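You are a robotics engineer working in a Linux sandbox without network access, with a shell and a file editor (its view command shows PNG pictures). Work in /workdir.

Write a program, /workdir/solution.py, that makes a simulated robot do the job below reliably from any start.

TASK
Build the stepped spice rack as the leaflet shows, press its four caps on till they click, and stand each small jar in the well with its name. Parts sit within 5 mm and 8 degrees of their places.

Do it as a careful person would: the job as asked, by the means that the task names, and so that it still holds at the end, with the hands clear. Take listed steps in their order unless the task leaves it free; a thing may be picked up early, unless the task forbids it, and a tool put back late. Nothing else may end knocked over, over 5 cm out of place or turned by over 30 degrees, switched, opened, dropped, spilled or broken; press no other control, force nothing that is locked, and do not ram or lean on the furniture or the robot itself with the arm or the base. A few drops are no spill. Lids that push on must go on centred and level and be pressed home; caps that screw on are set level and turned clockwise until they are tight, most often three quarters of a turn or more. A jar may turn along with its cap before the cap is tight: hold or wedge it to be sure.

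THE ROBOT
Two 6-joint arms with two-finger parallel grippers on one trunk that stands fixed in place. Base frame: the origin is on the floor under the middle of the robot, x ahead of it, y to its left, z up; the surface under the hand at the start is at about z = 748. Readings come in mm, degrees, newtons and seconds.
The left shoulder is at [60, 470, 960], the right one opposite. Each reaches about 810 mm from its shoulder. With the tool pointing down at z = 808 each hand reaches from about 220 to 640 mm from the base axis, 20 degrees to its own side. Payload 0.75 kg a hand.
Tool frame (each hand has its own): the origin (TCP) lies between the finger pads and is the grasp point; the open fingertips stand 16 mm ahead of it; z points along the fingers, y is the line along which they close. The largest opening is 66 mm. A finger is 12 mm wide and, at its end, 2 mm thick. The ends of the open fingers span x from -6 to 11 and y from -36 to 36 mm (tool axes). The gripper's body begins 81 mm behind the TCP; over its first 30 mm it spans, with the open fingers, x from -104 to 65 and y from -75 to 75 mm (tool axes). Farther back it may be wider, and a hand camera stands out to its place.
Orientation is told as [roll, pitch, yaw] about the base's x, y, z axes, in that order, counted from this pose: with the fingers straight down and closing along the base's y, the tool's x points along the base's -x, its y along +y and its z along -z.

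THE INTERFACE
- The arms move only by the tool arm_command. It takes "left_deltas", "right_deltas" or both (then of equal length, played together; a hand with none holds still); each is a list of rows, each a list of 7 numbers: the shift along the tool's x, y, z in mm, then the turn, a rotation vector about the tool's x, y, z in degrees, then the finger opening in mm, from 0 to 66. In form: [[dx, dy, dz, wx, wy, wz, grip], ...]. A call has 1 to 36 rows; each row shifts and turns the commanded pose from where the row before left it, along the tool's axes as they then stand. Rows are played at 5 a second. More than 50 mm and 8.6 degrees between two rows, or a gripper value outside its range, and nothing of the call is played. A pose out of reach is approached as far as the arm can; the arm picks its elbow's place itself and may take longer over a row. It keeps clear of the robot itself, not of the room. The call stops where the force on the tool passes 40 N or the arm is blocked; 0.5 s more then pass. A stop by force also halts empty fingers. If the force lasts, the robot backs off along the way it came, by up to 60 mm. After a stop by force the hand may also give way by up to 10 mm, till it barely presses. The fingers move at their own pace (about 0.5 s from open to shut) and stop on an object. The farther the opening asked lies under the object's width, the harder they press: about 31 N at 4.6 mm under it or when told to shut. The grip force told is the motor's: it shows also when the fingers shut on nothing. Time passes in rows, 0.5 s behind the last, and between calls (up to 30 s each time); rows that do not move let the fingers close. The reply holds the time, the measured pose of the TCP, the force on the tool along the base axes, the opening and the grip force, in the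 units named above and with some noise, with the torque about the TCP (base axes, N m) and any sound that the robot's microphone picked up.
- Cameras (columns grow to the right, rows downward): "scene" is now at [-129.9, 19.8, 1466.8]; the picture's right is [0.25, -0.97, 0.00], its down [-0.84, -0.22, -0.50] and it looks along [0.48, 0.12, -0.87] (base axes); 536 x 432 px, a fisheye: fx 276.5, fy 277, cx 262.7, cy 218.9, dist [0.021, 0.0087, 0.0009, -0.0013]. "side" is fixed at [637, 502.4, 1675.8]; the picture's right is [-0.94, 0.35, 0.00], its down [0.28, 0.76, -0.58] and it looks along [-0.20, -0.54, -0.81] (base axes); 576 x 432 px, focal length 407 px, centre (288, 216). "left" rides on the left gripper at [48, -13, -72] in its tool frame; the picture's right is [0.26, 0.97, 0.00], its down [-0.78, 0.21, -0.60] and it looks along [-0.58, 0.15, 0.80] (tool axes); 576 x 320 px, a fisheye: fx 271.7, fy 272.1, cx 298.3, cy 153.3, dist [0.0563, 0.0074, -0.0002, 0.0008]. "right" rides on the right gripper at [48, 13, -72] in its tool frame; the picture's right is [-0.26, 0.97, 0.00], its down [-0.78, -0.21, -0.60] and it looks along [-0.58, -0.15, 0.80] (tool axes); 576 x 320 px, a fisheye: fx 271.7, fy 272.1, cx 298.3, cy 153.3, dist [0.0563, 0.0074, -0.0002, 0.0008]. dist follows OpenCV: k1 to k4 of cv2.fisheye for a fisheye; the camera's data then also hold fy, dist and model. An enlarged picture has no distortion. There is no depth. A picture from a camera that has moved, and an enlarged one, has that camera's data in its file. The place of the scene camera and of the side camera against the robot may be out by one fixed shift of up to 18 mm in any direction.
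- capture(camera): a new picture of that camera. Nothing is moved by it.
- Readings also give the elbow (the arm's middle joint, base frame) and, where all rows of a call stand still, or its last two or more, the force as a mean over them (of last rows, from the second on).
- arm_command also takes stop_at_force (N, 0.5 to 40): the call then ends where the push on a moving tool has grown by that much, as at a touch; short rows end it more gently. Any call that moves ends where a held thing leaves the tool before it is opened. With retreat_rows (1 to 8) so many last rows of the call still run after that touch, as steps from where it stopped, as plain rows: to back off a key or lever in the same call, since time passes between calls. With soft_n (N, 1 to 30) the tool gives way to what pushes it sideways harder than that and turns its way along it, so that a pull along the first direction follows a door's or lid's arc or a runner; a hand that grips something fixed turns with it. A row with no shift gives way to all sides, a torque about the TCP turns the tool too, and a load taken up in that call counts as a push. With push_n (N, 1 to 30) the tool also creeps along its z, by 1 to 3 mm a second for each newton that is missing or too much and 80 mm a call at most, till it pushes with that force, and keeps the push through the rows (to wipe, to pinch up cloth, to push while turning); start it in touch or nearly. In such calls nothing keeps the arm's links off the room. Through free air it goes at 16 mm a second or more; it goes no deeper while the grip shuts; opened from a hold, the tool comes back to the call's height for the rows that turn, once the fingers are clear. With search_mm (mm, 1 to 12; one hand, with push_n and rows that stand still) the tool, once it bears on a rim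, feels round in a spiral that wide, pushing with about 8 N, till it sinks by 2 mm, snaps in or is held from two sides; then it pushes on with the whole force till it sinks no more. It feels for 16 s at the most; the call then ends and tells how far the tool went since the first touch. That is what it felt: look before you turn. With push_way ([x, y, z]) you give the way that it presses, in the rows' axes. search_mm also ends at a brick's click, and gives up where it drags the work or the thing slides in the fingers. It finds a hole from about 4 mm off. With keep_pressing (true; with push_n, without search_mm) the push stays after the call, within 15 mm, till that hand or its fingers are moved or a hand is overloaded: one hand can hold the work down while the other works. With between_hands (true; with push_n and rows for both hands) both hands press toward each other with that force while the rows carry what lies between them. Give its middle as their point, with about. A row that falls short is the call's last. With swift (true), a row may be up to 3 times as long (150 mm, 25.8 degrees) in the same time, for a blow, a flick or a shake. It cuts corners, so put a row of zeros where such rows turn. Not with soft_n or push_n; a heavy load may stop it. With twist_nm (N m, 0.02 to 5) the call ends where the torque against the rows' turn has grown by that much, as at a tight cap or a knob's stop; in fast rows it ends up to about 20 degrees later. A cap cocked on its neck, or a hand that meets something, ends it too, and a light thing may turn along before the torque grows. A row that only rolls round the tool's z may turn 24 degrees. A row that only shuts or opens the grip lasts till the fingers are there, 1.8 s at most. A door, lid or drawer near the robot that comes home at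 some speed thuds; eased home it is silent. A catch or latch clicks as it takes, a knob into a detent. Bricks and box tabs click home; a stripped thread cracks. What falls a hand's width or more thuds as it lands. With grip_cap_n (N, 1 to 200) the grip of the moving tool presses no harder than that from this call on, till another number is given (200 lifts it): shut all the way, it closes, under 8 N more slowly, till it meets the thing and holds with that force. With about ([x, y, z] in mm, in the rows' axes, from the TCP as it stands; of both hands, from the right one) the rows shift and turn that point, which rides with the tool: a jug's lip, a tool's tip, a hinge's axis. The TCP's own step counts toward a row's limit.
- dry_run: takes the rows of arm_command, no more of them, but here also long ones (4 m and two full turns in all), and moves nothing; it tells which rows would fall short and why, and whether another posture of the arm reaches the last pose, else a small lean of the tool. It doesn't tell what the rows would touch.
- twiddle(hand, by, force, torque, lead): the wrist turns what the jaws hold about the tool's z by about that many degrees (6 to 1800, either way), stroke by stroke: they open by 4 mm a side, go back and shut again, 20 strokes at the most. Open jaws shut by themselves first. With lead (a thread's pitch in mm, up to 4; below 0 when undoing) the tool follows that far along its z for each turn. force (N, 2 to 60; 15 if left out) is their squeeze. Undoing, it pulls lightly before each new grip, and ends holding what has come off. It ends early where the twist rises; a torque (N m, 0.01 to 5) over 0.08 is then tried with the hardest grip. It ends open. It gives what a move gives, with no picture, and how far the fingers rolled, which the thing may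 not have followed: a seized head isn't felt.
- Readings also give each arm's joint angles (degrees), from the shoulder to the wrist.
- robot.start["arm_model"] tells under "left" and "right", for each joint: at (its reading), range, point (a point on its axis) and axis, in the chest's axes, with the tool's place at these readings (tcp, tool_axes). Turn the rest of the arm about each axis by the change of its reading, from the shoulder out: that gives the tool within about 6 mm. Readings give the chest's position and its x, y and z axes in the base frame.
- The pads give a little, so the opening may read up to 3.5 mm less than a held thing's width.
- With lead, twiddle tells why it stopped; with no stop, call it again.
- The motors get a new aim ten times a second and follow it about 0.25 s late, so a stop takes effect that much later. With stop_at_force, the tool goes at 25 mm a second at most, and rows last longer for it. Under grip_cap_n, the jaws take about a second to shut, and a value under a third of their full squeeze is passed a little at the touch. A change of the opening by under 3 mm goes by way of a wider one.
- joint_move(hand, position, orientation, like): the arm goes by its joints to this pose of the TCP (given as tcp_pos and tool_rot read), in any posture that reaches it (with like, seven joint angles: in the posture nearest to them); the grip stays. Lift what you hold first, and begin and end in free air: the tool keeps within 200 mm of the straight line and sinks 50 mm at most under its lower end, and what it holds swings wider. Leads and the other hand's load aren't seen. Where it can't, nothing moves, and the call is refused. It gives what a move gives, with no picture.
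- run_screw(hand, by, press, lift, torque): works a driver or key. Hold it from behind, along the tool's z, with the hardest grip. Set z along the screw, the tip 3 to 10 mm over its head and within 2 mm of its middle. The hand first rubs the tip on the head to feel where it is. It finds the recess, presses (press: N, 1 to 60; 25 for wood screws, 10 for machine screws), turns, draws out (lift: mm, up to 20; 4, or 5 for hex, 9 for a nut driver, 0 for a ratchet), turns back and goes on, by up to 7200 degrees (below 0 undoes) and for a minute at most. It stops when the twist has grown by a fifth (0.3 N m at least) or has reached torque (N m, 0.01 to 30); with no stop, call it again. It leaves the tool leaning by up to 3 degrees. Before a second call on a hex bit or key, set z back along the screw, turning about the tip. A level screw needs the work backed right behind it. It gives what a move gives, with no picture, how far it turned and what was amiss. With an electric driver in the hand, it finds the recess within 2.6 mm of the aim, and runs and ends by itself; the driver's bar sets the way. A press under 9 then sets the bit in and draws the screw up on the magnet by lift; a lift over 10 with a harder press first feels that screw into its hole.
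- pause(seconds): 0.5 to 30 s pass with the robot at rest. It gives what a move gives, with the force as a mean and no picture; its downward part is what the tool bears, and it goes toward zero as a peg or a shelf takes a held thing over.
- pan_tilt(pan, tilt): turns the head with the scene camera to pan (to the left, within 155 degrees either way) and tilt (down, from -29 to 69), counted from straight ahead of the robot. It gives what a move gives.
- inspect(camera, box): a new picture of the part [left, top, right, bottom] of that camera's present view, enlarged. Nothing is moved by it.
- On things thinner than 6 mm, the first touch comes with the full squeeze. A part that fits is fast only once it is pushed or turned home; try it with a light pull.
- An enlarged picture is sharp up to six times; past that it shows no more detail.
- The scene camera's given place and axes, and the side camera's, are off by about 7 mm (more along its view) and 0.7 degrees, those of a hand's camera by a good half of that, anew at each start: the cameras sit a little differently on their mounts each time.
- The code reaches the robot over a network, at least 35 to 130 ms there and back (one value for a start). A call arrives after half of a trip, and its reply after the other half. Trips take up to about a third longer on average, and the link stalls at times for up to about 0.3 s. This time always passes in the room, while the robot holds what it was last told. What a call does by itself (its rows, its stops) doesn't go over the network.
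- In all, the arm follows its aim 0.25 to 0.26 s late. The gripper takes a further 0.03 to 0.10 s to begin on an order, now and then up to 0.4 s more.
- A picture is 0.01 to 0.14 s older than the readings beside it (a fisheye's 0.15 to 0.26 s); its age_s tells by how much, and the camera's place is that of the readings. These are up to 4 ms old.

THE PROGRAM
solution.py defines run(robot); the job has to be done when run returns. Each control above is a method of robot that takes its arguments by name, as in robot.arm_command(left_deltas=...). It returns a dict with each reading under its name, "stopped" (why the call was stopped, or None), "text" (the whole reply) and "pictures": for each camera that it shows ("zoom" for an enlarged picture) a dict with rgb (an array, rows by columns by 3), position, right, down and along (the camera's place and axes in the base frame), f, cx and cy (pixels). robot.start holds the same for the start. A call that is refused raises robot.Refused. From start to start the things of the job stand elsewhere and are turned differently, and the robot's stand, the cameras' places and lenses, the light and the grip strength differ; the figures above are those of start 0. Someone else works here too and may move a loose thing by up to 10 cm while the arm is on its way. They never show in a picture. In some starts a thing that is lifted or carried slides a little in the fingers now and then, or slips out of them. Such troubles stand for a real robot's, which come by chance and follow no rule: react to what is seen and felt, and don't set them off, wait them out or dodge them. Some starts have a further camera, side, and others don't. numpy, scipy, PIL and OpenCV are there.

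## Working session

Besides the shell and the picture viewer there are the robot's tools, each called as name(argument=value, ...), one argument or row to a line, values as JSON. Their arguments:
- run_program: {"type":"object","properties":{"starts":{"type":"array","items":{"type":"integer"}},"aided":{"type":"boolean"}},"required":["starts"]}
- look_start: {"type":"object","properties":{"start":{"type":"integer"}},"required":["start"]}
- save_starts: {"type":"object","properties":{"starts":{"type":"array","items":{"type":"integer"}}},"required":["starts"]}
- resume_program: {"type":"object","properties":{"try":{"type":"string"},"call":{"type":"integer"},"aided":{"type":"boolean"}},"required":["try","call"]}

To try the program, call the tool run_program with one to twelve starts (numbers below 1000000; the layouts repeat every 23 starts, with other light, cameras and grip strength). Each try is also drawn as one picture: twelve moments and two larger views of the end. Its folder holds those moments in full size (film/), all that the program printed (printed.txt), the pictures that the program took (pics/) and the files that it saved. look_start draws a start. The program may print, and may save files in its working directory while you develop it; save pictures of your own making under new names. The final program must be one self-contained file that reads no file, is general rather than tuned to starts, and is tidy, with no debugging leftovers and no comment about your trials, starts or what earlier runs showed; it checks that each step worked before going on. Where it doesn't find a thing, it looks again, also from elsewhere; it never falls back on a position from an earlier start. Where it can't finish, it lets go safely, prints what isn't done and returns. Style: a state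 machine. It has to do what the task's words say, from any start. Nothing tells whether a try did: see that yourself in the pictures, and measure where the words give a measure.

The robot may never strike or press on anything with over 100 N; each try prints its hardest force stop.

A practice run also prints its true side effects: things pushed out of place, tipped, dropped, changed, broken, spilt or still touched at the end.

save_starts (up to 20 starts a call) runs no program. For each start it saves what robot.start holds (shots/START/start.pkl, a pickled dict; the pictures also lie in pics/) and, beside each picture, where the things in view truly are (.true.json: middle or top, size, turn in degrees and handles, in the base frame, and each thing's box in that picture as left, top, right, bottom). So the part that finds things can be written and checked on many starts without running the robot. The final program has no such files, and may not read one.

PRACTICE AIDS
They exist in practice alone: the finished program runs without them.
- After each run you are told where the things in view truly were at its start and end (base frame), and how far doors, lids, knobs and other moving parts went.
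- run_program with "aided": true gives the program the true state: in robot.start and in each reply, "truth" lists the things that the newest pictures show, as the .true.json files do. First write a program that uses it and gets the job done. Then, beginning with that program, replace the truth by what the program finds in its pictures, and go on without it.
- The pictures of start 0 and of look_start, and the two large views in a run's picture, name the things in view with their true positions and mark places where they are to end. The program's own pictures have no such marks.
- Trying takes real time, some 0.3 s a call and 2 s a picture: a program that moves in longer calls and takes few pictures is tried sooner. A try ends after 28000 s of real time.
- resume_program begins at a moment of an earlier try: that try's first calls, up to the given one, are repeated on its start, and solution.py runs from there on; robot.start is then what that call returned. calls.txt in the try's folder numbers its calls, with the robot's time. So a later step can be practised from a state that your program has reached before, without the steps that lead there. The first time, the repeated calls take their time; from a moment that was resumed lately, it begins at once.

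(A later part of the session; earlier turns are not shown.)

```bash
cd /workdir; wc -l dev/parts/*.py; cat dev/parts/p90_machine.py | sed -n 1,420p
```

```text
   102 dev/parts/p10_geometry.py
    94 dev/parts/p20_kinematics.py
   159 dev/parts/p30_shapes.py
   166 dev/parts/p35_kit.py
   291 dev/parts/p40_fitting.py
    43 dev/parts/p45_gripper.py
   317 dev/parts/p50_arm.py
    99 dev/parts/p55_plan.py
   274 dev/parts/p57_finder.py
   281 dev/parts/p70_planning.py
   358 dev/parts/p75_world.py
   165 dev/parts/p80_seats.py
   632 dev/parts/p90_machine.py
  2981 total
# ----------------------------------------------------------------------------------------------
# The state machine
# ----------------------------------------------------------------------------------------------

class Builder:
    """Each state does one piece of the work, checks it, and returns the state that follows."""

    LOOKOUTS = ((30, 60), (-60, 130), (-90, 20), (-70, 290), (80, 300), (-60, 450), (100, 450),
                (170, 300))
    SITES = ((0, 0), (25, 0), (41, 0), (30, 10), (30, -10), (15, 18), (15, -18))
    NEAREST, BESIDE = 10.0, 280.0
    TAPS = (0.0, 0.8, -0.8, 1.6, -1.6, 0.4, -0.4, 2.4, -2.4)
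    PRESSING = (8.0, 14.0, 20.0, 26.0)

    def __init__(self, robot):
        self.world = World(robot)
        self.seats = leaflet_seats()
        self.sites = self.home = self.seat = self.part = self.transfer = self.socket = None
        self.tries = collections.Counter()
        self.pressed, self.origin = set(), []

    def run(self, state):
        while state:
            self.checkpoint(state)  # DEV
            try:
                state = state()
            except Exception as trouble:
                log("  BUMPED", trouble if isinstance(trouble, Bumped) else __import__("traceback").format_exc())
                print("Backing off:", trouble)
                state = self.recover

    def checkpoint(self, state):  # DEV
        pass  # DEV

    def again(self, what, limit):
        """Counts a try at something for the present seat; false once there have been too many."""
        self.tries[self.seat, what] += 1
        return self.tries[self.seat, what] <= limit

    @property
    def arm(self):
        return self.transfer.arm

    @property
    def berth(self):
        """The room that the hand leaves to loose parts; it shrinks where no route was found."""
        return BERTH * max(1.0 - self.tries[self.seat, "crowded"] / 2.0, 0.0)

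    def lookouts(self, arm):
        spots = [(x, y * arm.side, 0) for x, y in self.LOOKOUTS]
        return place(self.world.one("board").frame, spots)

    # Finding things

    def survey(self):
        """Finds the parts with the head camera, and calibrates both arms against them."""
        world = self.world
        if not self.again("survey", 3):
            return self.finish
        tiles = world.survey()
        if tiles is None or world.missing("plinth"):
            return self.survey
        views = [view for arm in world.arms for view in world.calibrate(arm, self.lookouts(arm))]
        world.review(tiles, views)
        if any(world.missing(kind) for kind in STOCK):
            world.sift(views, tiles + views)
        if not (world.find_front(tiles) or world.find_front(views)):
            return self.survey
        log("missing", {k: world.missing(k) for k in STOCK if world.missing(k)})
        return self.choose

    def search(self):
        """Finds the rack and the missing parts with the head camera, then from over the bench."""
        world = self.world
        if not self.again("search", 8):
            return self.finish
        spots = [self.part.position] if self.part and self.tries[self.seat, "search"] > 2 else []
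        witnesses = [fit.views[0] for arm in world.arms for fit in world.tour(arm, spots)]
        world.park()
        tiles = world.screened(world.head.tiles())
        world.follow_rack(tiles)
        world.discover(tiles, witnesses)
        for arm in world.arms:
            for spot in self.lookouts(arm):
                if not self.seat or self.candidates():
                    return self.choose
                views = [fit.views[0] for fit in world.tour(arm, [spot])]
                world.sift(views, views + tiles)
        return self.choose

    def candidates(self):
        """The loose parts for the present seat; one that is already at the seat goes first."""
        parts = [part for part in self.world.loose() if part.name == self.seat.name]
        return [part for part in parts if length(part.position - self.goal[:3, 3]) < 30.0] or parts

    @property
    def goal(self):
        return self.world.one("plinth").frame @ self.seat.frame

    # Setting the plinth within reach

    def site_options(self):
        """Ways to slide the plinth, each with its price: a little nearer, or over to one arm."""
        plinth, board = self.world.one("plinth").frame, self.world.one("board").frame
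        options = [([shifted(plinth @ flat_pose(0, 0, 0, turn), (-pull, 0.0, 0.0))],
                    6.0 * (pull > 0) + pull / 20.0 + abs(turn) / 4.0) for pull, turn in self.SITES]
        local = inverse(board) @ plinth
        near = board @ flat_pose(self.NEAREST, local[1, 3], 0, 180 * round(yaw_of(local) / 180))
        aside = math.copysign(self.BESIDE, near[1, 3]) - near[1, 3]
        return options + [([near, shifted(near, aside * board[:3, 1])], 35.0)]

    def best_sites(self):
        """The stations that lead the plinth to where the empty seats are easiest to reach."""
        world, best = self.world, (np.inf, [])
        board, footing = Terrain([world.one("board")]), body_points(SHAPES["plinth"])
        for sites, cost in self.site_options():
            if cost and board.gap(np.array(sites), footing, 4.0).min() < -5.0:
                continue
            built = world.obstacles(*world.rack(), *world.loose()) + [Part("plinth", sites[-1])]
            for seat in self.seats:
                part = Part(seat.kind, sites[-1] @ seat.frame)
                if seat.part is None and cost < best[0]:
                    transfer = Planner(world.arms, part, built).easiest([part.frame])
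                    cost += transfer.cost if transfer else 60.0
                built.append(part)
            log("site", twist_between(world.one("plinth").frame, sites[-1])[[0, 1, 5]].round(), round(cost))
            best = min(best, (cost, sites), key=lambda option: option[0])
        return best[1]

    def draw_near(self):
        """Slides the plinth by its two sides, or lengthwise by the leading one, to its next site."""
        world, plinth = self.world, self.world.one("plinth")
        if self.sites is None:
            self.sites = self.best_sites()
            self.home = plinth.position - (25.0, 0.0, 0.0) if len(self.sites) > 1 else None
        way = twist_between(plinth.frame, self.sites[0])
        if length(way * (1, 1, 0, 0, 0, 2)) < 5.0 or not self.again(("draw", len(self.sites)), 12):
            del self.sites[0]
            return self.choose
        stages = [nudged(plinth.frame, share * way) for share in (0.5, 1.0)]
        ground = Terrain([Part("plinth", stage) for stage in stages], floor=0.0)
        for part in world.loose():
            if ground.level(place(part.frame, body_points(part.shape)), 10.0).any():
                return self.move_aside(part, [surroundings(plinth.shape, site, 40.0)
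                                              for site in self.sites])
        passed = [Part(part.kind, plinth.frame @ inverse(stage) @ part.frame)
                  for part in world.loose() for stage in stages]
        sides = sorted(world.rack()[1:], key=lambda side: -side.position[1])
        holds = {side: Planner([arm], side, world.obstacles(side) + passed,
                               berth=BERTH).easiest([side.frame])
                 for arm, side in zip(world.arms, sides) if arm.side * way[1] > -25.0}
        if not all(holds.values()):
            del self.sites[0]
            return self.choose
        log("DRAW", way, [(hold.cost, hold.grasp.tool[:3, 3].round()) for hold in holds.values()])
        for side, hold in holds.items():
            arm, tool = hold.arm, side.frame @ hold.grasp.tool
            opening, rise = self.clearances(side, tool, hold.grasp.width)
            world.park(*(other.arm for other in holds.values()))
            world.move(arm, arm.lifted(tool, rise), opening)
            fit = world.look(arm, [rack_doubt(world.rack())])
            if not fit or fit.doubted:
                return self.recover
            arm.column(side.frame @ hold.grasp.tool, rise, 0.0)
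        self.pull(plinth, [hold.arm for hold in holds.values()])
        log("  left to go", twist_between(plinth.frame, self.sites[0]))
        return self.draw_near

    def pull(self, plinth, arms):
        """The hands shut on the rack, slide it to its next site and let go."""
        way, rows = twist_between(plinth.frame, self.sites[0]), {}
        openings = [arm.opening for arm in arms]
        for arm in arms:
            tools = [nudged(arm.tool, step, plinth.position)
                     for step in np.linspace(0.0, way, 6 + round(length(way[:3]) / 4.0))]
            arm.grip(0.0)
            push = 3.0 * unit((tools[-1] - tools[0])[:3, 3]) - 1.5 * UP
            rows[arm] = arm.rows(arm.aims(arm.path(tools), push))
        send(rows)
        for arm, opening in zip(arms, openings):
            arm.grip(opening)
        self.leave_rack(self.sites[0], arms)

    def leave_rack(self, site, arms):
        """Takes the hands from the rack that they have slid to a site, and finds it anew."""
        world = self.world
        restore({part: site @ part.seated for part in world.rack()})
        for arm in arms:
            arm.column(arm.tool, 0.0, 35.0)
        world.park()
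        world.follow_rack(world.screened([world.head.zoom(world.one("plinth"), 60.0)]))

    def put_back(self):
        """Pushes the finished rack, with open fingers against its end, back to where it stood."""
        world, plinth = self.world, self.world.one("plinth")
        across, along, _ = place(inverse(plinth.frame), self.home)
        if abs(along) < 15.0 or not self.again("put back", 4):
            return self.inspect
        way = np.array([np.clip(across, -0.22 * abs(along), 0.22 * abs(along)), along, 0.0])
        run_up = 10.0 * way / abs(along)
        spot = pose(10.0 * UP - way * plinth.shape.bounds()[1][1] / abs(along) - run_up,
                    about_z(math.copysign(90.0, along)))
        target = Part("side", plinth.frame @ spot)
        hold = Planner(world.arms, target, world.obstacles(), SHOVES).easiest([target.frame])
        if not hold:
            return self.inspect
        log("PUT BACK", way, hold.arm.hand, hold.cost)
        arm, touch = hold.arm, spot @ hold.grasp.tool
        world.transit(arm, arm.lifted(plinth.frame @ touch, 35.0), FULL_OPENING)
        fit = world.look(arm, [rack_doubt(world.rack())])
        if not fit or fit.doubted:
            return self.recover
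        arm.column(plinth.frame @ touch, 35.0, 0.0)
        steps = np.linspace(0.0, run_up + way, 6 + round(abs(along) / 4.0))
        tools = [plinth.frame @ pose(step) @ touch for step in steps]
        push = np.minimum(np.arange(len(steps)), 5.0)[:, None] * (plinth.frame[:3, :3] @ unit(way))
        arm.slide(tools, push)
        arm.slide(tools[:-7:-1])
        self.leave_rack(plinth.frame @ pose(way), [arm])
        return self.choose

    # Bringing a part

    def choose(self):
        """Takes the next step of the leaflet and plans how a part gets there."""
        world = self.world
        self.seat = next((seat for seat in self.seats if seat.part is None), None)
        if self.seat and self.seat.kind == "shelf" and self.sites != []:
            return self.draw_near
        if self.unclicked() and self.tries["press"] < 30:
            return self.press
        if self.seat is None:
            return self.inspect if self.home is None else self.put_back
        if not self.candidates():
            return self.search
        routes = [(route, part) for part in self.candidates() if (route := self.route(part))]
        if not routes:
            return self.make_way
        route, self.part = min(routes, key=lambda entry: entry[0][0].cost)
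        self.transfer = route[0]
        log("STEP", self.seat.words, "cost %.1f" % route[0].cost, [(t.arm.hand, *np.round(t.end[:2, 3]).tolist()) for t in route], "grasp", np.round(self.transfer.grasp.tool[:3, 3]), "tilt %.0f" % (180 - lean_of(route[-1].end @ route[-1].grasp.tool)))
        return self.fetch

    def route(self, part):
        """The transfers that take a part to the present seat, if possible in a fresh hold."""
        fresh = [grasp for grasp in GRASPS[part.kind] if self.tries[self.seat, grasp] < 3]
        arms, others = self.world.arms, self.world.obstacles(part)
        route = Planner(arms, part, others, fresh, self.berth).route(self.goal)
        if not route and fresh != GRASPS[part.kind]:
            route = Planner(arms, part, others, berth=self.berth).route(self.goal)
        return route

    def make_way(self):
        """Moves a neighbour that leaves the hand no room at a part or at its seat."""
        world, wanted = self.world, self.candidates()[0]
        ends = [wanted.frame, self.goal]
        reserved = [surroundings(wanted.shape, end, 90.0) for end in ends]

        def gap(part):
            return min(wanted.shape.distance(place(inverse(end), [part.middle]))[0] for end in ends)

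        nearest = sorted((part for part in world.loose() if part is not wanted), key=gap)[:5]
        for count, part in enumerate(nearest, 1):
            others = world.obstacles(wanted, *nearest[:count])
            if Planner(world.arms, wanted, others, berth=self.berth).route(self.goal):
                return self.move_aside(part, reserved)
        return self.give_up_on(wanted)

    def move_aside(self, part, reserved):
        planner = Planner(self.world.arms, part, self.world.obstacles(part), berth=self.berth)
        route = planner.route(None, reserved)
        if not route:
            return self.give_up_on(part)
        self.part, self.transfer = part, route[0]
        log("ASIDE", part.name, np.round(part.position), [(t.arm.hand, *np.round(t.end[:2, 3]).tolist()) for t in route])
        return self.fetch

    def give_up_on(self, part):
        """No route was found: plans with less room to spare, and after that looks again."""
        self.part = part
        return self.choose if self.again("crowded", 2) else self.lose

    def clearances(self, part, tool, width):
        """The opening with which to come at a part, and the rise over it and its neighbours."""
        opening = Terrain(self.world.obstacles(part)).opening(tool, width)
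        rises = np.arange(25.0, 120.0, 5.0)
        tools = np.array([shifted(tool, rise * UP) for rise in rises])
        gaps = Terrain([part, *self.world.loose()]).finger_gap(tools, opening, 14.0)
        return opening, rises[np.argmax(gaps > 10.0)]

    def fetch(self):
        """Goes to the part, makes sure that it is still there, and takes it."""
        world, arm, part, grasp = self.world, self.arm, self.part, self.transfer.grasp
        if not self.again("fetch", 16):
            return self.finish
        part.frame = self.transfer.start
        self.origin = [part.frame] * bool(part.position[2] < BOARD_TOP + 3.0 and not part.round)
        tool = part.frame @ grasp.tool
        opening, rise = self.clearances(part, tool, grasp.width)
        world.transit(arm, arm.lifted(tool, rise), opening)
        rivals = part.lookalikes() + other_rests(part, self.tries[self.seat, "fetch"] > 2)
        fit = world.look(arm, [part.resting_doubt()], None if part.round else part, rivals)
        if not fit or fit.doubted:
            return self.lose
        if world.refresh(fit.views[:1], world.neighbours(part, tool[:3, 3])):
            return self.search
        change = twist_between(self.transfer.start, part.frame)
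        if length(change[:3]) > 6.0 or length(change[3:]) > 15.0:
            return self.choose
        tool = part.frame @ grasp.tool
        arm.column(tool, rise, 0.0)
        fit = world.look(arm, [part.doubt((1.0, 1.0, 0.3), (0.0, 0.0, 0.7))])
        if not fit or fit.doubted:
            arm.column(tool, 0.0, rise)
            return self.lose
        tool = part.frame @ grasp.tool
        log("  before closing", twist_between(np.eye(4), inverse(tool) @ arm.tool))
        if length(twist_between(tool, arm.tool)[:3]) > 2.0:
            arm.slide([tool] * 2)
        offset = twist_between(np.eye(4), inverse(tool) @ arm.tool)
        arm.grip(0.0)
        log("  width", arm.width)
        if not -5.0 < arm.width - grasp.width < 2.5:
            arm.grip(opening)
            arm.column(tool, 0.0, rise)
            return self.lose
        arm.held = part
        arm.grasp = grasp.tool @ nudged(np.eye(4), offset * (1, 0, 1, 0, 1, 0))
        arm.column(arm.tool, 0.0, 30.0)
        return self.carry

    def lose(self):
        """The part is not where it was thought to be."""
        self.world.parts.remove(self.part)
        return self.search

    def holding(self):
        return self.arm.width > self.transfer.grasp.width - 6.0

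    def weigh_up(self, doubts=(), rivals=(), head=False):
        """Measures how the part sits in the fingers; false if that cannot be seen."""
        arm, part = self.arm, self.part
        part.frame = arm.load
        tips, across = place(arm.tool, FINGERTIP), arm.tool[:3, 1]
        axes = about_z(yaw_of(across[:, None]) - 90.0)
        shift = (0.7, 1.5, 1.5) if part.round else (1.7, 1.2, 1.7)
        doubt = part.doubt(shift, (1.0, 2.5, 1.0), pose(tips, axes))
        slid = [shifted(part.frame, -depth * UP) for depth in (5.0, 10.0, 15.0, 21.0)
                if part.kind != "cap"]
        axis = across * math.copysign(1.0, np.cross(part.middle - tips, -UP) @ across)
        swung = [nudged(part.frame, np.r_[0, 0, 0, angle * axis], tips)
                 for angle in (-9.0, -4.5, 4.5, 9.0, 14.0, 19.0, 25.0)]
        fit = self.world.look(arm, [doubt, *doubts], part if head or not part.round else None,
                              [*rivals, *slid, *swung, *part.lookalikes()])
        return bool(fit) and not any(group in fit.doubted for group in ([part], self.world.rack()))

    def carry(self):
        """Takes the part to over its seat, or puts it down where it can be taken anew."""
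        world, arm, part, end = self.world, self.arm, self.part, self.transfer.end
        if self.transfer.final:
            self.socket = Socket(self.seat, world.rack(), inverse(self.goal) @ end)
            world.transit(arm, arm.lifted(self.socket.approach(12.0) @ arm.grasp, 13.0))
            return self.insert
        world.transit(arm, arm.lifted(end @ arm.grasp, 25.0))
        if not self.weigh_up() and not self.holding():
            return self.recover
        arm.column(end @ arm.grasp, 25.0, -1.0)
        self.let_go(shifted(end, (arm.load - end)[:3, 3] * (1, 1, 0)))
        fit = world.look(arm, [part.resting_doubt()])
        return self.choose if fit and not fit.doubted else self.lose

    def let_go(self, frame):
        arm, part = self.arm, self.part
        tool, part.frame = arm.tool, frame
        arm.grip(Terrain(self.world.obstacles(part)).opening(tool, self.transfer.grasp.width))
        arm.held = None
        arm.column(tool, 0.0, 35.0)

    # Mounting it

    def insert(self):
        """Lines the part up over its seat by sight, works it in, and sees whether it went in."""
        arm, part, socket, joint = self.arm, self.part, self.socket, self.socket.joint
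        self.tries.update([(self.seat, "insert"), (self.seat, self.transfer.grasp)])
        attempt = self.tries[self.seat, "insert"]
        head = attempt > 1 and part.kind != "cap"
        if not self.again(self.transfer, 6):
            return self.recover
        if not self.weigh_up(socket.doubts(), head=head):
            if not self.holding() or not self.again((self.transfer, "unseen"), 2):
                return self.recover
            arm.go(shifted(arm.tool, 6.0 * UP))
            return self.insert
        sunk = joint.entry - socket.miss(arm.load)[:, 2].min()
        if sunk > 0.0:
            arm.column(arm.tool, 0.0, sunk + 10.0)
        if part.kind == "rail":
            return self.tap
        ways = [socket.way_in(first, attempt) for first in range(socket.count)]
        first = int(np.argmin([arm.effort(way[0] @ arm.grasp, place(socket.plinth.frame, foot))
                               for way, foot in zip(ways, self.seat.feet)]))
        hover, *way = ways[first]
        if part.kind == "shelf" and socket.miss(arm.load)[:, 2].max() > joint.entry + 15.0:
            arm.go(socket.approach(11.0) @ arm.grasp)
        for _ in range(3):
            arm.go(hover @ arm.grasp)
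            error = socket.miss(arm.load) - socket.miss(hover)
            log("  hover miss", first, error.round(1).tolist())
            if np.abs(error[first, :2]).max() < 0.9:
                break
        arm.slide([frame @ arm.grasp for frame in way])
        felt = arm.load
        log("  felt", socket.miss(felt).round(1).tolist())
        seen = self.weigh_up(socket.doubts(), socket.rivals(joint.tried), head)
        log("  IN?", seen, socket.miss(arm.load).round(1).tolist())
        signs = [arm.load] * seen + [felt] * part.round
        if not (self.holding() and signs
                and all(socket.holds(frame, joint.stuck - 2.8) for frame in signs)):
            arm.slide([frame @ arm.grasp for frame in socket.way_out(arm.load)])
            slip = twist_between(self.transfer.grasp.tool, arm.grasp)
```

```bash
cd /workdir; sed -n 420,640p dev/parts/p90_machine.py; cat dev/parts/p70_planning.py
```

```text
            slip = twist_between(self.transfer.grasp.tool, arm.grasp)
            askew = part.kind == "cap" and not (seen and length(slip[3:]) < 7.0)
            return self.recover if askew else self.insert
        if joint.tried:
            heights = np.linspace(joint.tried, -1.5, round(joint.tried / 3) + 2)[1:]
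            arm.slide([socket.over(height) @ arm.grasp for height in heights])
            log("  sunk", socket.miss(arm.load).round(1).tolist())
        self.let_go(socket.over(0.0))
        return self.check

    def felt_height(self):
        """How far over their place the fingertips have stopped."""
        home = self.socket.over(0.0) @ self.arm.grasp
        return (place(self.arm.tool, FINGERTIP) - place(home, FINGERTIP))[2]

    def tap(self):
        """Taps the rail on the ears of the posts, ever a little aside, till its notches take them.

        Sliding it along would not do, as the posts sway with it.
        """
        arm, socket = self.arm, self.socket
        for aside in self.TAPS:
            spot = EAR * BACK + aside * LEFT
            over, *down = (socket.frame(spot + height * UP) @ arm.grasp
                           for height in (24.5, 22.0, 19.5, 18.5, 18.0))
            arm.go(over)
            arm.slide(down, np.outer((0.0, 0.0, 3.5, 7.0), -UP))
            log("  tap", aside, "%.1f" % self.felt_height(), socket.miss(arm.load).round(1).tolist())
            if self.felt_height() < 15.0:
                return functools.partial(self.sink, aside)
            arm.slide([down[0], over])
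        return self.insert

    def sink(self, aside):
        """Draws the rail across the ears till the near end drops in; shuffles the far end in."""
        arm, socket = self.arm, self.socket
        for start, end in ((EAR, -4.5), (0.0, 5.5), (0.0, -6.0)):
            path = Path(start * BACK + aside * LEFT + 9.0 * UP).move((end - start) * BACK, 11)
            path.move(-end * BACK, 4).move(-6.0 * UP, 3)
            arm.slide([socket.frame(offsets) @ arm.grasp for offsets in path.offsets], -3.0 * UP)
            log("  sweep", end, "%.1f" % self.felt_height(), socket.miss(arm.load).round(1).tolist())
            if self.felt_height() < 7.5:
                break
        else:
            arm.slide([frame @ arm.grasp for frame in socket.way_out(arm.load)])
            return self.insert
        path = Path(aside * LEFT)
        for reach in (3.0,) if self.again("sink", 1) else (6.0, 3.0):
            path.sweep(reach * LEFT)
        arm.slide([socket.frame(offsets) @ arm.grasp for offsets in path.offsets], -5.0 * UP)
        arm.slide([socket.frame(aside * LEFT) @ arm.grasp] * 2)
        tool, across = arm.tool, arm.tool[:3, 1]
        log("  home", "%.1f" % self.felt_height(), socket.miss(arm.load).round(1).tolist())
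        arm.grip(self.transfer.grasp.width + 5.0)
        path = Path(np.zeros(3))
        for reach in (3.4, 4.3, 5.2):
            path.sweep(reach * across)
        arm.slide([shifted(tool, offset) for offset in path.offsets])
        self.let_go(socket.over(0.0))
        return self.check

    def check(self):
        """Sees whether the part stays in its seat; a doubtful sight is checked from elsewhere."""
        world, arm, part, socket = self.world, self.arm, self.part, self.socket
        sightings = []
        for number, view in enumerate(range(part.kind == "side", 4)):
            part.frame = socket.over(0.0)
            if view and not world.visit(arm, part.middle, view, socket.broadside):
                break
            play = part.doubt(*((2.5, 3.0) if number > 1 else (1.2, 0.9)))
            head = part if view or not part.round else None
            fit = world.look(arm, [play, *socket.doubts()], head, socket.rivals(0.0)[1:])
            if fit and [part] not in fit.doubted:
                log("  STAYS", socket.miss(part.frame).round(1).tolist())
                if socket.holds(part.frame, socket.joint.home):
                    self.seat.part, part.seated = part, self.seat.frame @ socket.spin
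                    return self.choose
                sightings.append(part.frame)
                if len(sightings) == 2:
                    break
        if not sightings:
            return self.lose
        part.frame = sightings[-1]
        return self.choose

    def capped(self):
        return [seat for seat in reversed(self.seats) if seat.kind == "cap" and seat.part]

    def clicks_owed(self):
        """How many of the caps that are on have not clicked, or were heard to come off again."""
        sounds = self.world.robot.sounds
        return len(self.capped()) - sounds["snap"] + sounds["pop"]

    def unclicked(self):
        """Seats of the caps not yet pressed; while a click is owed, of all, the least tried first."""
        if self.clicks_owed() <= 0:
            return [seat for seat in self.capped() if seat.part not in self.pressed]
        pops = self.world.robot.sounds["pop"]
        return sorted(self.capped(), key=lambda seat: self.tries[seat, "press", pops])

    def press(self):
        """Presses a cap with shut fingertips till it clicks; a cocked one needs it off its middle."""
        world, seat, owed = self.world, self.unclicked()[0], self.clicks_owed()
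        cap, socket = seat.part, Socket(seat, world.rack(), np.eye(4))
        turn = seat, "press", world.robot.sounds["pop"]
        self.tries.update(["press", turn])
        self.transfer = world.touch([place(socket.over(0.0), CAP_HEIGHT * UP)], cap)
        if not self.transfer:
            return self.choose
        log("PRESS", seat.words, self.arm.hand, "%.1f" % self.transfer.cost, owed)
        arm, tool = self.arm, self.transfer.start @ self.transfer.grasp.tool
        touch = inverse(socket.over(0.0)) @ tool
        world.transit(arm, arm.lifted(tool, 25.0), 0.0)
        fit = world.look(arm, socket.doubts())
        if not fit or world.rack() in fit.doubted:
            return self.recover
        around = [about_z(45.0 * self.tries[turn] + angle)[:, 0] for angle in (45, 225, 135, 315)]
        for aside in 2.8 * np.array([np.zeros(3), *around]):
            tool = shifted(socket.over(0.0) @ touch, aside)
            height = self.bear_down(tool, owed)
            clicked = self.clicks_owed() < owed
            if clicked or owed <= 0 or not -6.0 < height < 4.5:
                break
        arm.column(tool, 8.0, 30.0)
        if clicked or -6.0 < height < 4.5:
            self.pressed.add(cap)
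            self.tries[turn] += 2 * clicked
            return self.choose
        seat.part = cap.seated = None
        self.seat, self.part, self.socket = seat, cap, Socket(seat, world.rack(), np.eye(4))
        self.pressed.discard(cap)
        cap.frame = socket.over(height)
        return self.check if height < 0.0 else self.choose

    def bear_down(self, tool, owed):
        """Pushes down harder and harder until a click; tells how far over the pose the hand was."""
        arm = self.arm
        arm.go(shifted(tool, 8.0 * UP))
        arm.column(tool, 8.0, 0.0)
        for force in self.PRESSING:
            arm.lean(tool, -force * UP)
            height = (arm.tool - tool)[2, 3]
            log("  press", force, (arm.tool - tool)[:3, 3], arm.force)
            if self.clicks_owed() < owed or height < -6.0:
                break
        arm.relax()
        arm.column(tool, 0.0, 8.0)
        return height

    # Troubles, and the end

    def recover(self):
        """Backs off after something unforeseen; a part still held is put down to be taken anew."""
        world = self.world
        if not self.again("recover", 8):
            return self.finish
        for arm in world.arms:
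            if not arm.parked:
                arm.relax()
                if arm.held and not self.holding():
                    world.parts.remove(arm.held)
                    arm.held = None
                if not arm.held and arm.width > arm.opening + 3.0:
                    arm.grip(min(arm.width + 8.0, FULL_OPENING))
                arm.column(arm.tool, 0.0, 90.0 if arm.held else 30.0)
                arm.swing(arm.q)
        if not world.rack():
            return self.survey
        if not any(arm.held for arm in world.arms):
            return self.search
        arm, part = self.arm, self.part
        if world.follow_rack(world.screened([world.head.zoom(world.one("plinth"), 100.0)])):
            return self.carry
        planner = Planner([arm], part, world.obstacles(part),
                          [Grasp(arm.grasp, self.transfer.grasp.width, 0.0)])
        transfer = planner.put_down(self.origin)
        if not transfer:
            return self.finish
        self.transfer = transfer
        return self.carry

    def inspect(self):
        """With the hands out of the way, sees that every jar still stands in its well."""
        world = self.world
        world.park()
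        views = world.screened([world.head.zoom(world.one("plinth"), 30.0)])
        world.follow_rack(views)
        gone = world.refresh(views, [seat.part for seat in self.seats if seat.kind == "jar"])
        for seat in self.seats:
            if seat.part in gone:
                seat.part = None
        return self.choose if gone else self.finish

    def finish(self):
        """Lets go of anything still held, takes the hands away, and tells what is not done."""
        world = self.world
            if any(arm.held for arm in world.arms):
                arm, terrain = self.arm, Terrain(world.obstacles(self.part))
                drop = world.clearance(arm, terrain, arm.q[None], 0.0, arm.width)
                arm.column(shifted(arm.tool, -max(drop, 0.0) * UP), max(drop, 0.0), 0.0)
                self.let_go(arm.load)
            world.park()
        undone = [seat.words for seat in self.seats if seat.part is None]
        undone += ["click of a cap"] * self.clicks_owed()
        if self.home is not None and length(world.one("plinth").position - self.home) > 25.0:
            undone.append("pushing the rack back")
        print("Not done: " + ", ".join(undone) if undone else "The rack is built and filled.")


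def run(robot):
    builder = Builder(robot)
    builder.run(builder.survey)
# ----------------------------------------------------------------------------------------------
# Planning: where there is room, how a part can be held, and by which transfers it gets home
# ----------------------------------------------------------------------------------------------

JOINT_LOW = np.array([-120.0, -70.0, 15.0, -160.0, 8.0, -168.0])
JOINT_HIGH = np.array([150.0, 69.0, 160.0, 160.0, 120.0, 168.0])
HOVER = {"side": 35.0, "shelf": 35.0, "rail": 35.0, "jar": 35.0, "cap": 30.0}
BERTH = 5.0
HAND_POINTS = np.vstack([box_points(low, high, 22.0) for low, high in HAND_BOXES])


def strain(q):
    """How awkward a posture is: 0 is easy, 3 is barely usable, infinite is out of reach."""
    spare = np.minimum(q - JOINT_LOW, JOINT_HIGH - q)
    cost = (np.maximum(1.0 - spare / (25.0, 20.0, 30.0, 30.0, 22.0, 20.0), 0.0) ** 2).sum(axis=-1)
    return np.where((spare > 0.0).all(axis=-1), 6.0 * cost, np.inf)


def body_points(shape, pitch=8.0):
    """Points on the solids of a shape."""
    points = [box_points(low, high, pitch) for low, high in shape.boxes]
    return np.vstack(points + shape.corners())


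def surroundings(shape, frame, margin):
    """The room around a shape at a pose, as a thing to keep clear of."""
    low, high = shape.bounds()
    return Part("room", frame, shape=Shape().box(low - margin, high + margin))


class Terrain:
    """The height of whatever stands on the bench, for keeping the hand clear of it."""

    STEP, LOW, HIGH = 2.0, np.array([60.0, -800.0]), np.array([1100.0, 800.0])

    def __init__(self, parts, floor=TABLE_TOP, berth=0.0):
        """Loose parts count as wider by the berth."""
        self.height = np.full(self.cells(self.HIGH), floor, np.float32)
        around = berth * np.array([about_z(angle)[:, 0] for angle in range(0, 360, 45)])[:, None]
        solids = [np.vstack(place(part.frame, corners) + around * part.loose)
                  for part in parts for corners in part.shape.corners()]
        for corners in sorted(solids, key=lambda points: points[:, 2].max()):
            outline = cv2.convexHull(self.cells(corners)[:, ::-1].astype(np.int32))
            cv2.fillConvexPoly(self.height, outline, max(float(corners[:, 2].max()), floor))
        self.widened = {}

    def cells(self, points):
        return np.rint((points[..., :2] - self.LOW) / self.STEP).astype(int)

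    def level(self, points, margin):
        """The greatest height within a margin around each point."""
        if margin not in self.widened:
            size = 2 * round(margin / self.STEP) + 1
            brush = cv2.getStructuringElement(cv2.MORPH_ELLIPSE, (size, size))
            self.widened[margin] = cv2.dilate(self.height, brush)
        cells = np.clip(self.cells(points), 0, np.array(self.height.shape) - 1)
        return self.widened[margin][cells[..., 0], cells[..., 1]]

    def gap(self, frames, points, margin):
        """For each frame, the least height of its points over the things within a margin."""
        world = points @ frames[:, :3, :3].transpose(0, 2, 1) + frames[:, None, :3, 3]
        return (world[..., 2] - self.level(world, margin)).min(axis=1)

    def finger_gap(self, tools, opening, margin):
        depths = (0, 5, 10, 16, 23, 31, 40, 50, 62, 76, 92)
        return self.gap(tools, finger_points(opening, depths, 4).reshape(-1, 3), margin)

    def opening(self, tool, width):
        """The widest of a few openings around a width at which the fingers touch nothing."""
        for spare, margin in ((16.0, 6.0), (12.0, 4.0), (9.0, 2.0), (7.0, 0.0)):
            if self.finger_gap(tool[None], min(width + spare, FULL_OPENING), margin)[0] > -0.5:
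                return min(width + spare, FULL_OPENING)
        return width + 5.0

    def arm_gap(self, arm, q, tools, margin):
        """As gap, for the gripper's body and the forearm."""
        wrists = tools[:, :3, 3] - WRIST_TO_TCP * tools[:, :3, 2]
        forearm = np.linspace(wrists, arm.linkage.elbow(q), 7)
        below = forearm[..., 2] - LINK_RADIUS - self.level(forearm, LINK_RADIUS)
        return np.minimum(self.gap(tools, HAND_POINTS, margin), below.min(axis=0))


class Grasp:
    """The tool's pose in a part's frame, the width between the fingers, and how poor it is."""

    def __init__(self, tool, width, cost):
        self.tool, self.width, self.cost = tool, width, cost

    @classmethod
    def at(cls, point, axes, depth, width, cost):
        """The grasp whose fingertips reach a depth beyond a point."""
        return cls(pose(point, axes) @ pose(depth * UP - FINGERTIP), width, cost)


def grasps_for(kind):
    """All ways to hold a part; the fingers always close across its own vertical."""
    found = []
    for tilt in [*range(-30, 61, 10)] + [64] * (kind == "jar"):
        lean, dip = (tilt / 45.0) ** 2 + (tilt < 0) * 0.8, 5.7 * abs(math.sin(math.radians(tilt)))
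        if kind == "side":
            holds = ((15, 42, 0.0), (38, 50, 0.6), (-2, 56, 0.6), (63, 70, 2.0))
            found += [Grasp.at((x, 0, z), tool_axes(heading, tilt), 0.0, 10.0, lean + cost)
                      for heading in (0, 180) for x, z, cost in holds]
        elif kind == "shelf":
            found += [Grasp.at((0, y, 1.5 + dip), tool_axes(heading, tilt), 0.0, 56.0,
                               lean + (y / 75.0) ** 2 + (y / 62.0) ** 6)
                      for heading in (-90, 90) for y in range(-80, 81, 20)]
        elif kind == "rail":
            found += [Grasp.at((0, end * y, 4.0 + dip), tool_axes(heading, tilt), 0.0, 10.0,
                               lean + ((y - 70.0) / 20.0) ** 2)
                      for heading in (-90, 90) for end in (-1, 1) for y in (60, 75, 90, 100)]
        elif kind == "jar":
            found.append(Grasp.at((0, 0, 62), tool_axes(0, tilt), 6.0, 2 * JAR_RADIUS, lean))
        else:
            found += [Grasp.at((x, 0, 10.5 + abs(x) / 2), tool_axes(0, tilt), 5.0, 2 * CAP_RADIUS,
                               lean + abs(x)) for x in (0, -3, 3)]
    for tilt in (*range(-150, -29, 15), *range(30, 151, 15)):
        if kind == "jar":
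            found.append(Grasp.at((0, 0, 42), tool_axes(0, tilt), 8.0, 2 * JAR_RADIUS, 1.5))
        elif kind == "cap":
            found.append(Grasp.at((0, 0, 8.5), tool_axes(0, tilt), 3.0, 2 * CAP_RADIUS, 2.0))
    return [grasp for grasp in found
            if SHAPES[kind].distance(place(grasp.tool, HAND_POINTS)).min() > 9.0]


GRASPS = {kind: grasps_for(kind) for kind in HOVER}
TOUCHES = [Grasp.at(-np.clip(tilt / 3, -5, 5) * tool_axes(0, tilt)[:, 0], tool_axes(0, tilt), 0.0,
                    0.0, (tilt / 30.0) ** 2) for tilt in range(-30, 51, 10)]
SHOVES = [Grasp.at((0, 0, 0), tool_axes(0, tilt), 0.0, FULL_OPENING - 4.0, 0.0) for tilt in (45, 55)]
SYMMETRIES = {kind: np.array([flat_pose(0, 0, 0, turn) for turn in range(0, 360, step)])
              for kind, step in (("side", 360), ("shelf", 360), ("rail", 180), ("jar", 10),
                                 ("cap", 15))}


class Transfer:
    """One arm takes a part at one pose and puts it down at another."""

    def __init__(self, arm, grasp, start, end, final, cost):
        self.arm, self.grasp, self.start, self.end = arm, grasp, start, end
        self.final, self.cost = final, cost


class Planner:
    """Finds the cheapest chain of transfers for one part, by way of free places on the bench."""

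    TRANSFER, CARE, HOPE, LONGEST = 5.0, 2.0, 0.6, 4

    def __init__(self, arms, part, others, grasps=None, berth=0.0):
        self.arms, self.part, self.others = arms, part, others
        self.board = next(other for other in others if other.kind == "board")
        self.terrain = Terrain(others, berth=berth)
        self.grasps = grasps or GRASPS[part.kind]

    def rate(self, arm, frame):
        """The cost of holding the part at this pose: a row for each symmetry, a column a grasp."""
        kind = self.part.kind
        tools = (frame @ SYMMETRIES[kind])[:, None] @ np.array([g.tool for g in self.grasps])
        cost = np.full(tools.shape[:2], np.inf)
        usable = (tools[..., 2, 2] < -0.42) & (np.abs(tools[..., 2, 1]) < 0.3)
        tools = tools[usable]
        q = arm.calibration.rough_joints(tools)
        raised = arm.calibration.rough_joints(pose(HOVER[kind] * UP) @ tools)
        costs = strain(q) + 0.25 * strain(raised) + 4.0 * tools[:, 2, 1] ** 2
        usable[usable] = reached = np.isfinite(costs)
        tools, q, costs = tools[reached], q[reached], costs[reached]
        if len(tools):
            opening, terrain = self.grasps[0].width + 4.0, self.terrain
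            costs[terrain.finger_gap(tools, opening, 0.0) < -0.5] = np.inf
            costs[terrain.arm_gap(arm, q, tools, 8.0) < 4.0] = np.inf
            for margin in (2.0, 4.0, 8.0):
                costs += 3.0 / margin * (terrain.finger_gap(tools, opening, margin) < -0.5)
            sight = np.linspace(arm.calibration.mount[:3, 3], FINGERTIP, 13)[:-2]
            costs += 3.0 * (kind == "cap") * (terrain.gap(tools, sight, 2.0) < 0.0)
            cost[usable] = costs + 1.0 * (terrain.arm_gap(arm, q, tools, 18.0) < 10.0)
        return cost

    def easiest(self, frames):
        """The easiest way to have a hand on the part at one of these poses, or None."""
        best = None
        own = np.array([grasp.cost for grasp in self.grasps])
        for (rank, frame), arm in itertools.product(enumerate(frames), self.arms):
            if best and best.cost < 0.02 * rank:
                break
            costs = self.rate(arm, frame) + own + 0.02 * rank
            spin, grasp = np.unravel_index(costs.argmin(), costs.shape)
            if costs.min() < (best.cost if best else np.inf):
                spun = frame @ SYMMETRIES[self.part.kind][spin]
                best = Transfer(arm, self.grasps[grasp], spun, spun, False, costs.min())
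        return best

    def free_places(self, reserved=()):
        """Poses in which the part would rest on the board or the table with room around it."""
        kind = self.part.kind
        rests = [flat_pose(0, 0, 0, yaw) for yaw in ([0] if self.part.round else range(0, 360, 30))]
        pitch = 25.0 if self.part.round else 40.0
        if self.part.round and not self.part.upright:
            low, high = self.part.shape.bounds()
            lying = pose((-high[2] / 2, 0, high[0]), rotation((0, 90, 0)))
            rests += [flat_pose(0, 0, 0, yaw) @ lying for yaw in range(0, 360, 45)]
            pitch = 55.0
        ticks = [np.arange(*ends, pitch) for ends in zip(TABLE_LOW + 25.0, TABLE_HIGH - 25.0)]
        spots = place(self.board.frame, [(x, y, 0.0) for x, y in itertools.product(*ticks)])
        spots[:, 2] = level_under(self.board, spots)
        frames = np.array([shifted(rest, spot) for spot in spots for rest in rests])
        points = body_points(self.part.shape, 12.0)
        world = points @ frames[:, :3, :3].transpose(0, 2, 1) + frames[:, None, :3, 3]
        floor = world[..., 2].min(axis=1, keepdims=True)
        local = place(inverse(self.board.frame), world)[..., :2]
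        free = ((local > TABLE_LOW + 10.0) & (local < TABLE_HIGH - 10.0)).all(axis=(1, 2))
        free &= (Terrain([*self.others, *reserved]).level(world, 8.0) < floor + 2.5).all(axis=1)
        borne = level_under(self.board, world) > floor - 2.5
        free &= borne.mean(axis=1) > (0.99 if kind != "shelf" else 0.8)
        return list(frames[free])

    def put_down(self, known):
        """A transfer to a known or a near place, which ends before the fingers touch down."""
        grasp = self.grasps[0]
        tips = place(grasp.tool, finger_points(grasp.width, (0.0, 16.0), 4).reshape(-1, 3))
        places = known + sorted(self.free_places(),
                                key=lambda frame: length(frame[:3, 3] - self.part.position))
        lowest = [place(frame, tips)[:, 2].min() - level_under(self.board, frame[:3, 3])
                  for frame in places]
        return self.easiest([shifted(frame, max(1.0 - height, 0.0) * UP)
                             for frame, height in zip(places, lowest)])

    def route(self, goal=None, reserved=()):
        """Transfers to the goal, or without one to any free place; None if there are none."""
        places = [self.part.frame] + ([goal] if goal is not None else [])
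        rated = {}
        if goal is not None:
            direct = self.cheapest(places, rated, True)
            if direct and direct[0].cost < 2 * self.TRANSFER + 3.0:
                return direct
        places += self.free_places(reserved)
        return self.cheapest(places, rated, goal is not None) if len(places) > 1 else None

    def cheapest(self, places, rated, to_goal):
        """Shortest paths over hoped-for costs, which are worked out as paths come to use them."""
        own = np.array([grasp.cost for grasp in self.grasps])
        spots = np.array([place(frame, self.part.shape.middle) for frame in places])
        costs = np.empty((len(self.arms), len(places), len(own)))
        for hand, arm in enumerate(self.arms):
            away = np.linalg.norm(spots - arm.linkage.shoulder, axis=1)
            hope = self.HOPE + np.maximum(away - 560.0, 0.0) / 60.0
            costs[hand] = np.where(away > 900.0, np.inf, hope)[:, None]
        ends = [1] if to_goal else range(1, len(places))
        detour = np.linalg.norm(spots[:, None] - spots[:1 + to_goal], axis=2).sum(axis=1) / 400.0
        detour[:1 + to_goal] = 0.0
        known, wanted = set(), set(itertools.product(range(len(self.arms)), (0, ends[0])))
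        while True:
            for hand, spot in wanted:
                if (hand, spot) not in rated:
                    care = self.CARE if to_goal and spot == 1 else 1.0
                    rated[hand, spot] = care * self.rate(self.arms[hand], places[spot])
                costs[hand, spot] = rated[hand, spot].min(axis=0)
            best = np.r_[0.0, np.full(len(places) - 1, np.inf)]
            legs, finishes = [], []
            for _ in range(self.LONGEST):
                taken = best[:, None] + costs
                holding = taken.min(axis=1) + own + self.TRANSFER
                put = (holding[:, None] + costs).transpose(1, 0, 2).reshape(len(places), -1)
                legs.append((taken.argmin(axis=1), put.argmin(axis=1)))
                best = put.min(axis=1) + detour
                finishes.append(best[ends])
            count, end = np.unravel_index(np.argmin(finishes), np.shape(finishes))
            total, spot, steps = finishes[count][end], ends[end], []
            if not np.isfinite(total):
                return None
            for sources, choices in legs[count::-1]:
                hand, grasp = divmod(choices[spot], len(own))
                steps.insert(0, (hand, grasp, sources[hand, grasp], spot))
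                spot = sources[hand, grasp]
            known.update(wanted)
            wanted = {(hand, spot) for hand, _, *stops in steps for spot in stops} - known
            if not wanted:
                break
        symmetries = SYMMETRIES[self.part.kind]
        return [Transfer(self.arms[hand], self.grasps[grasp],
                         *(places[spot] @ symmetries[rated[hand, spot][:, grasp].argmin()]
                           for spot in (start, end)), to_goal and end == 1, total)
                for hand, grasp, start, end in steps]
```

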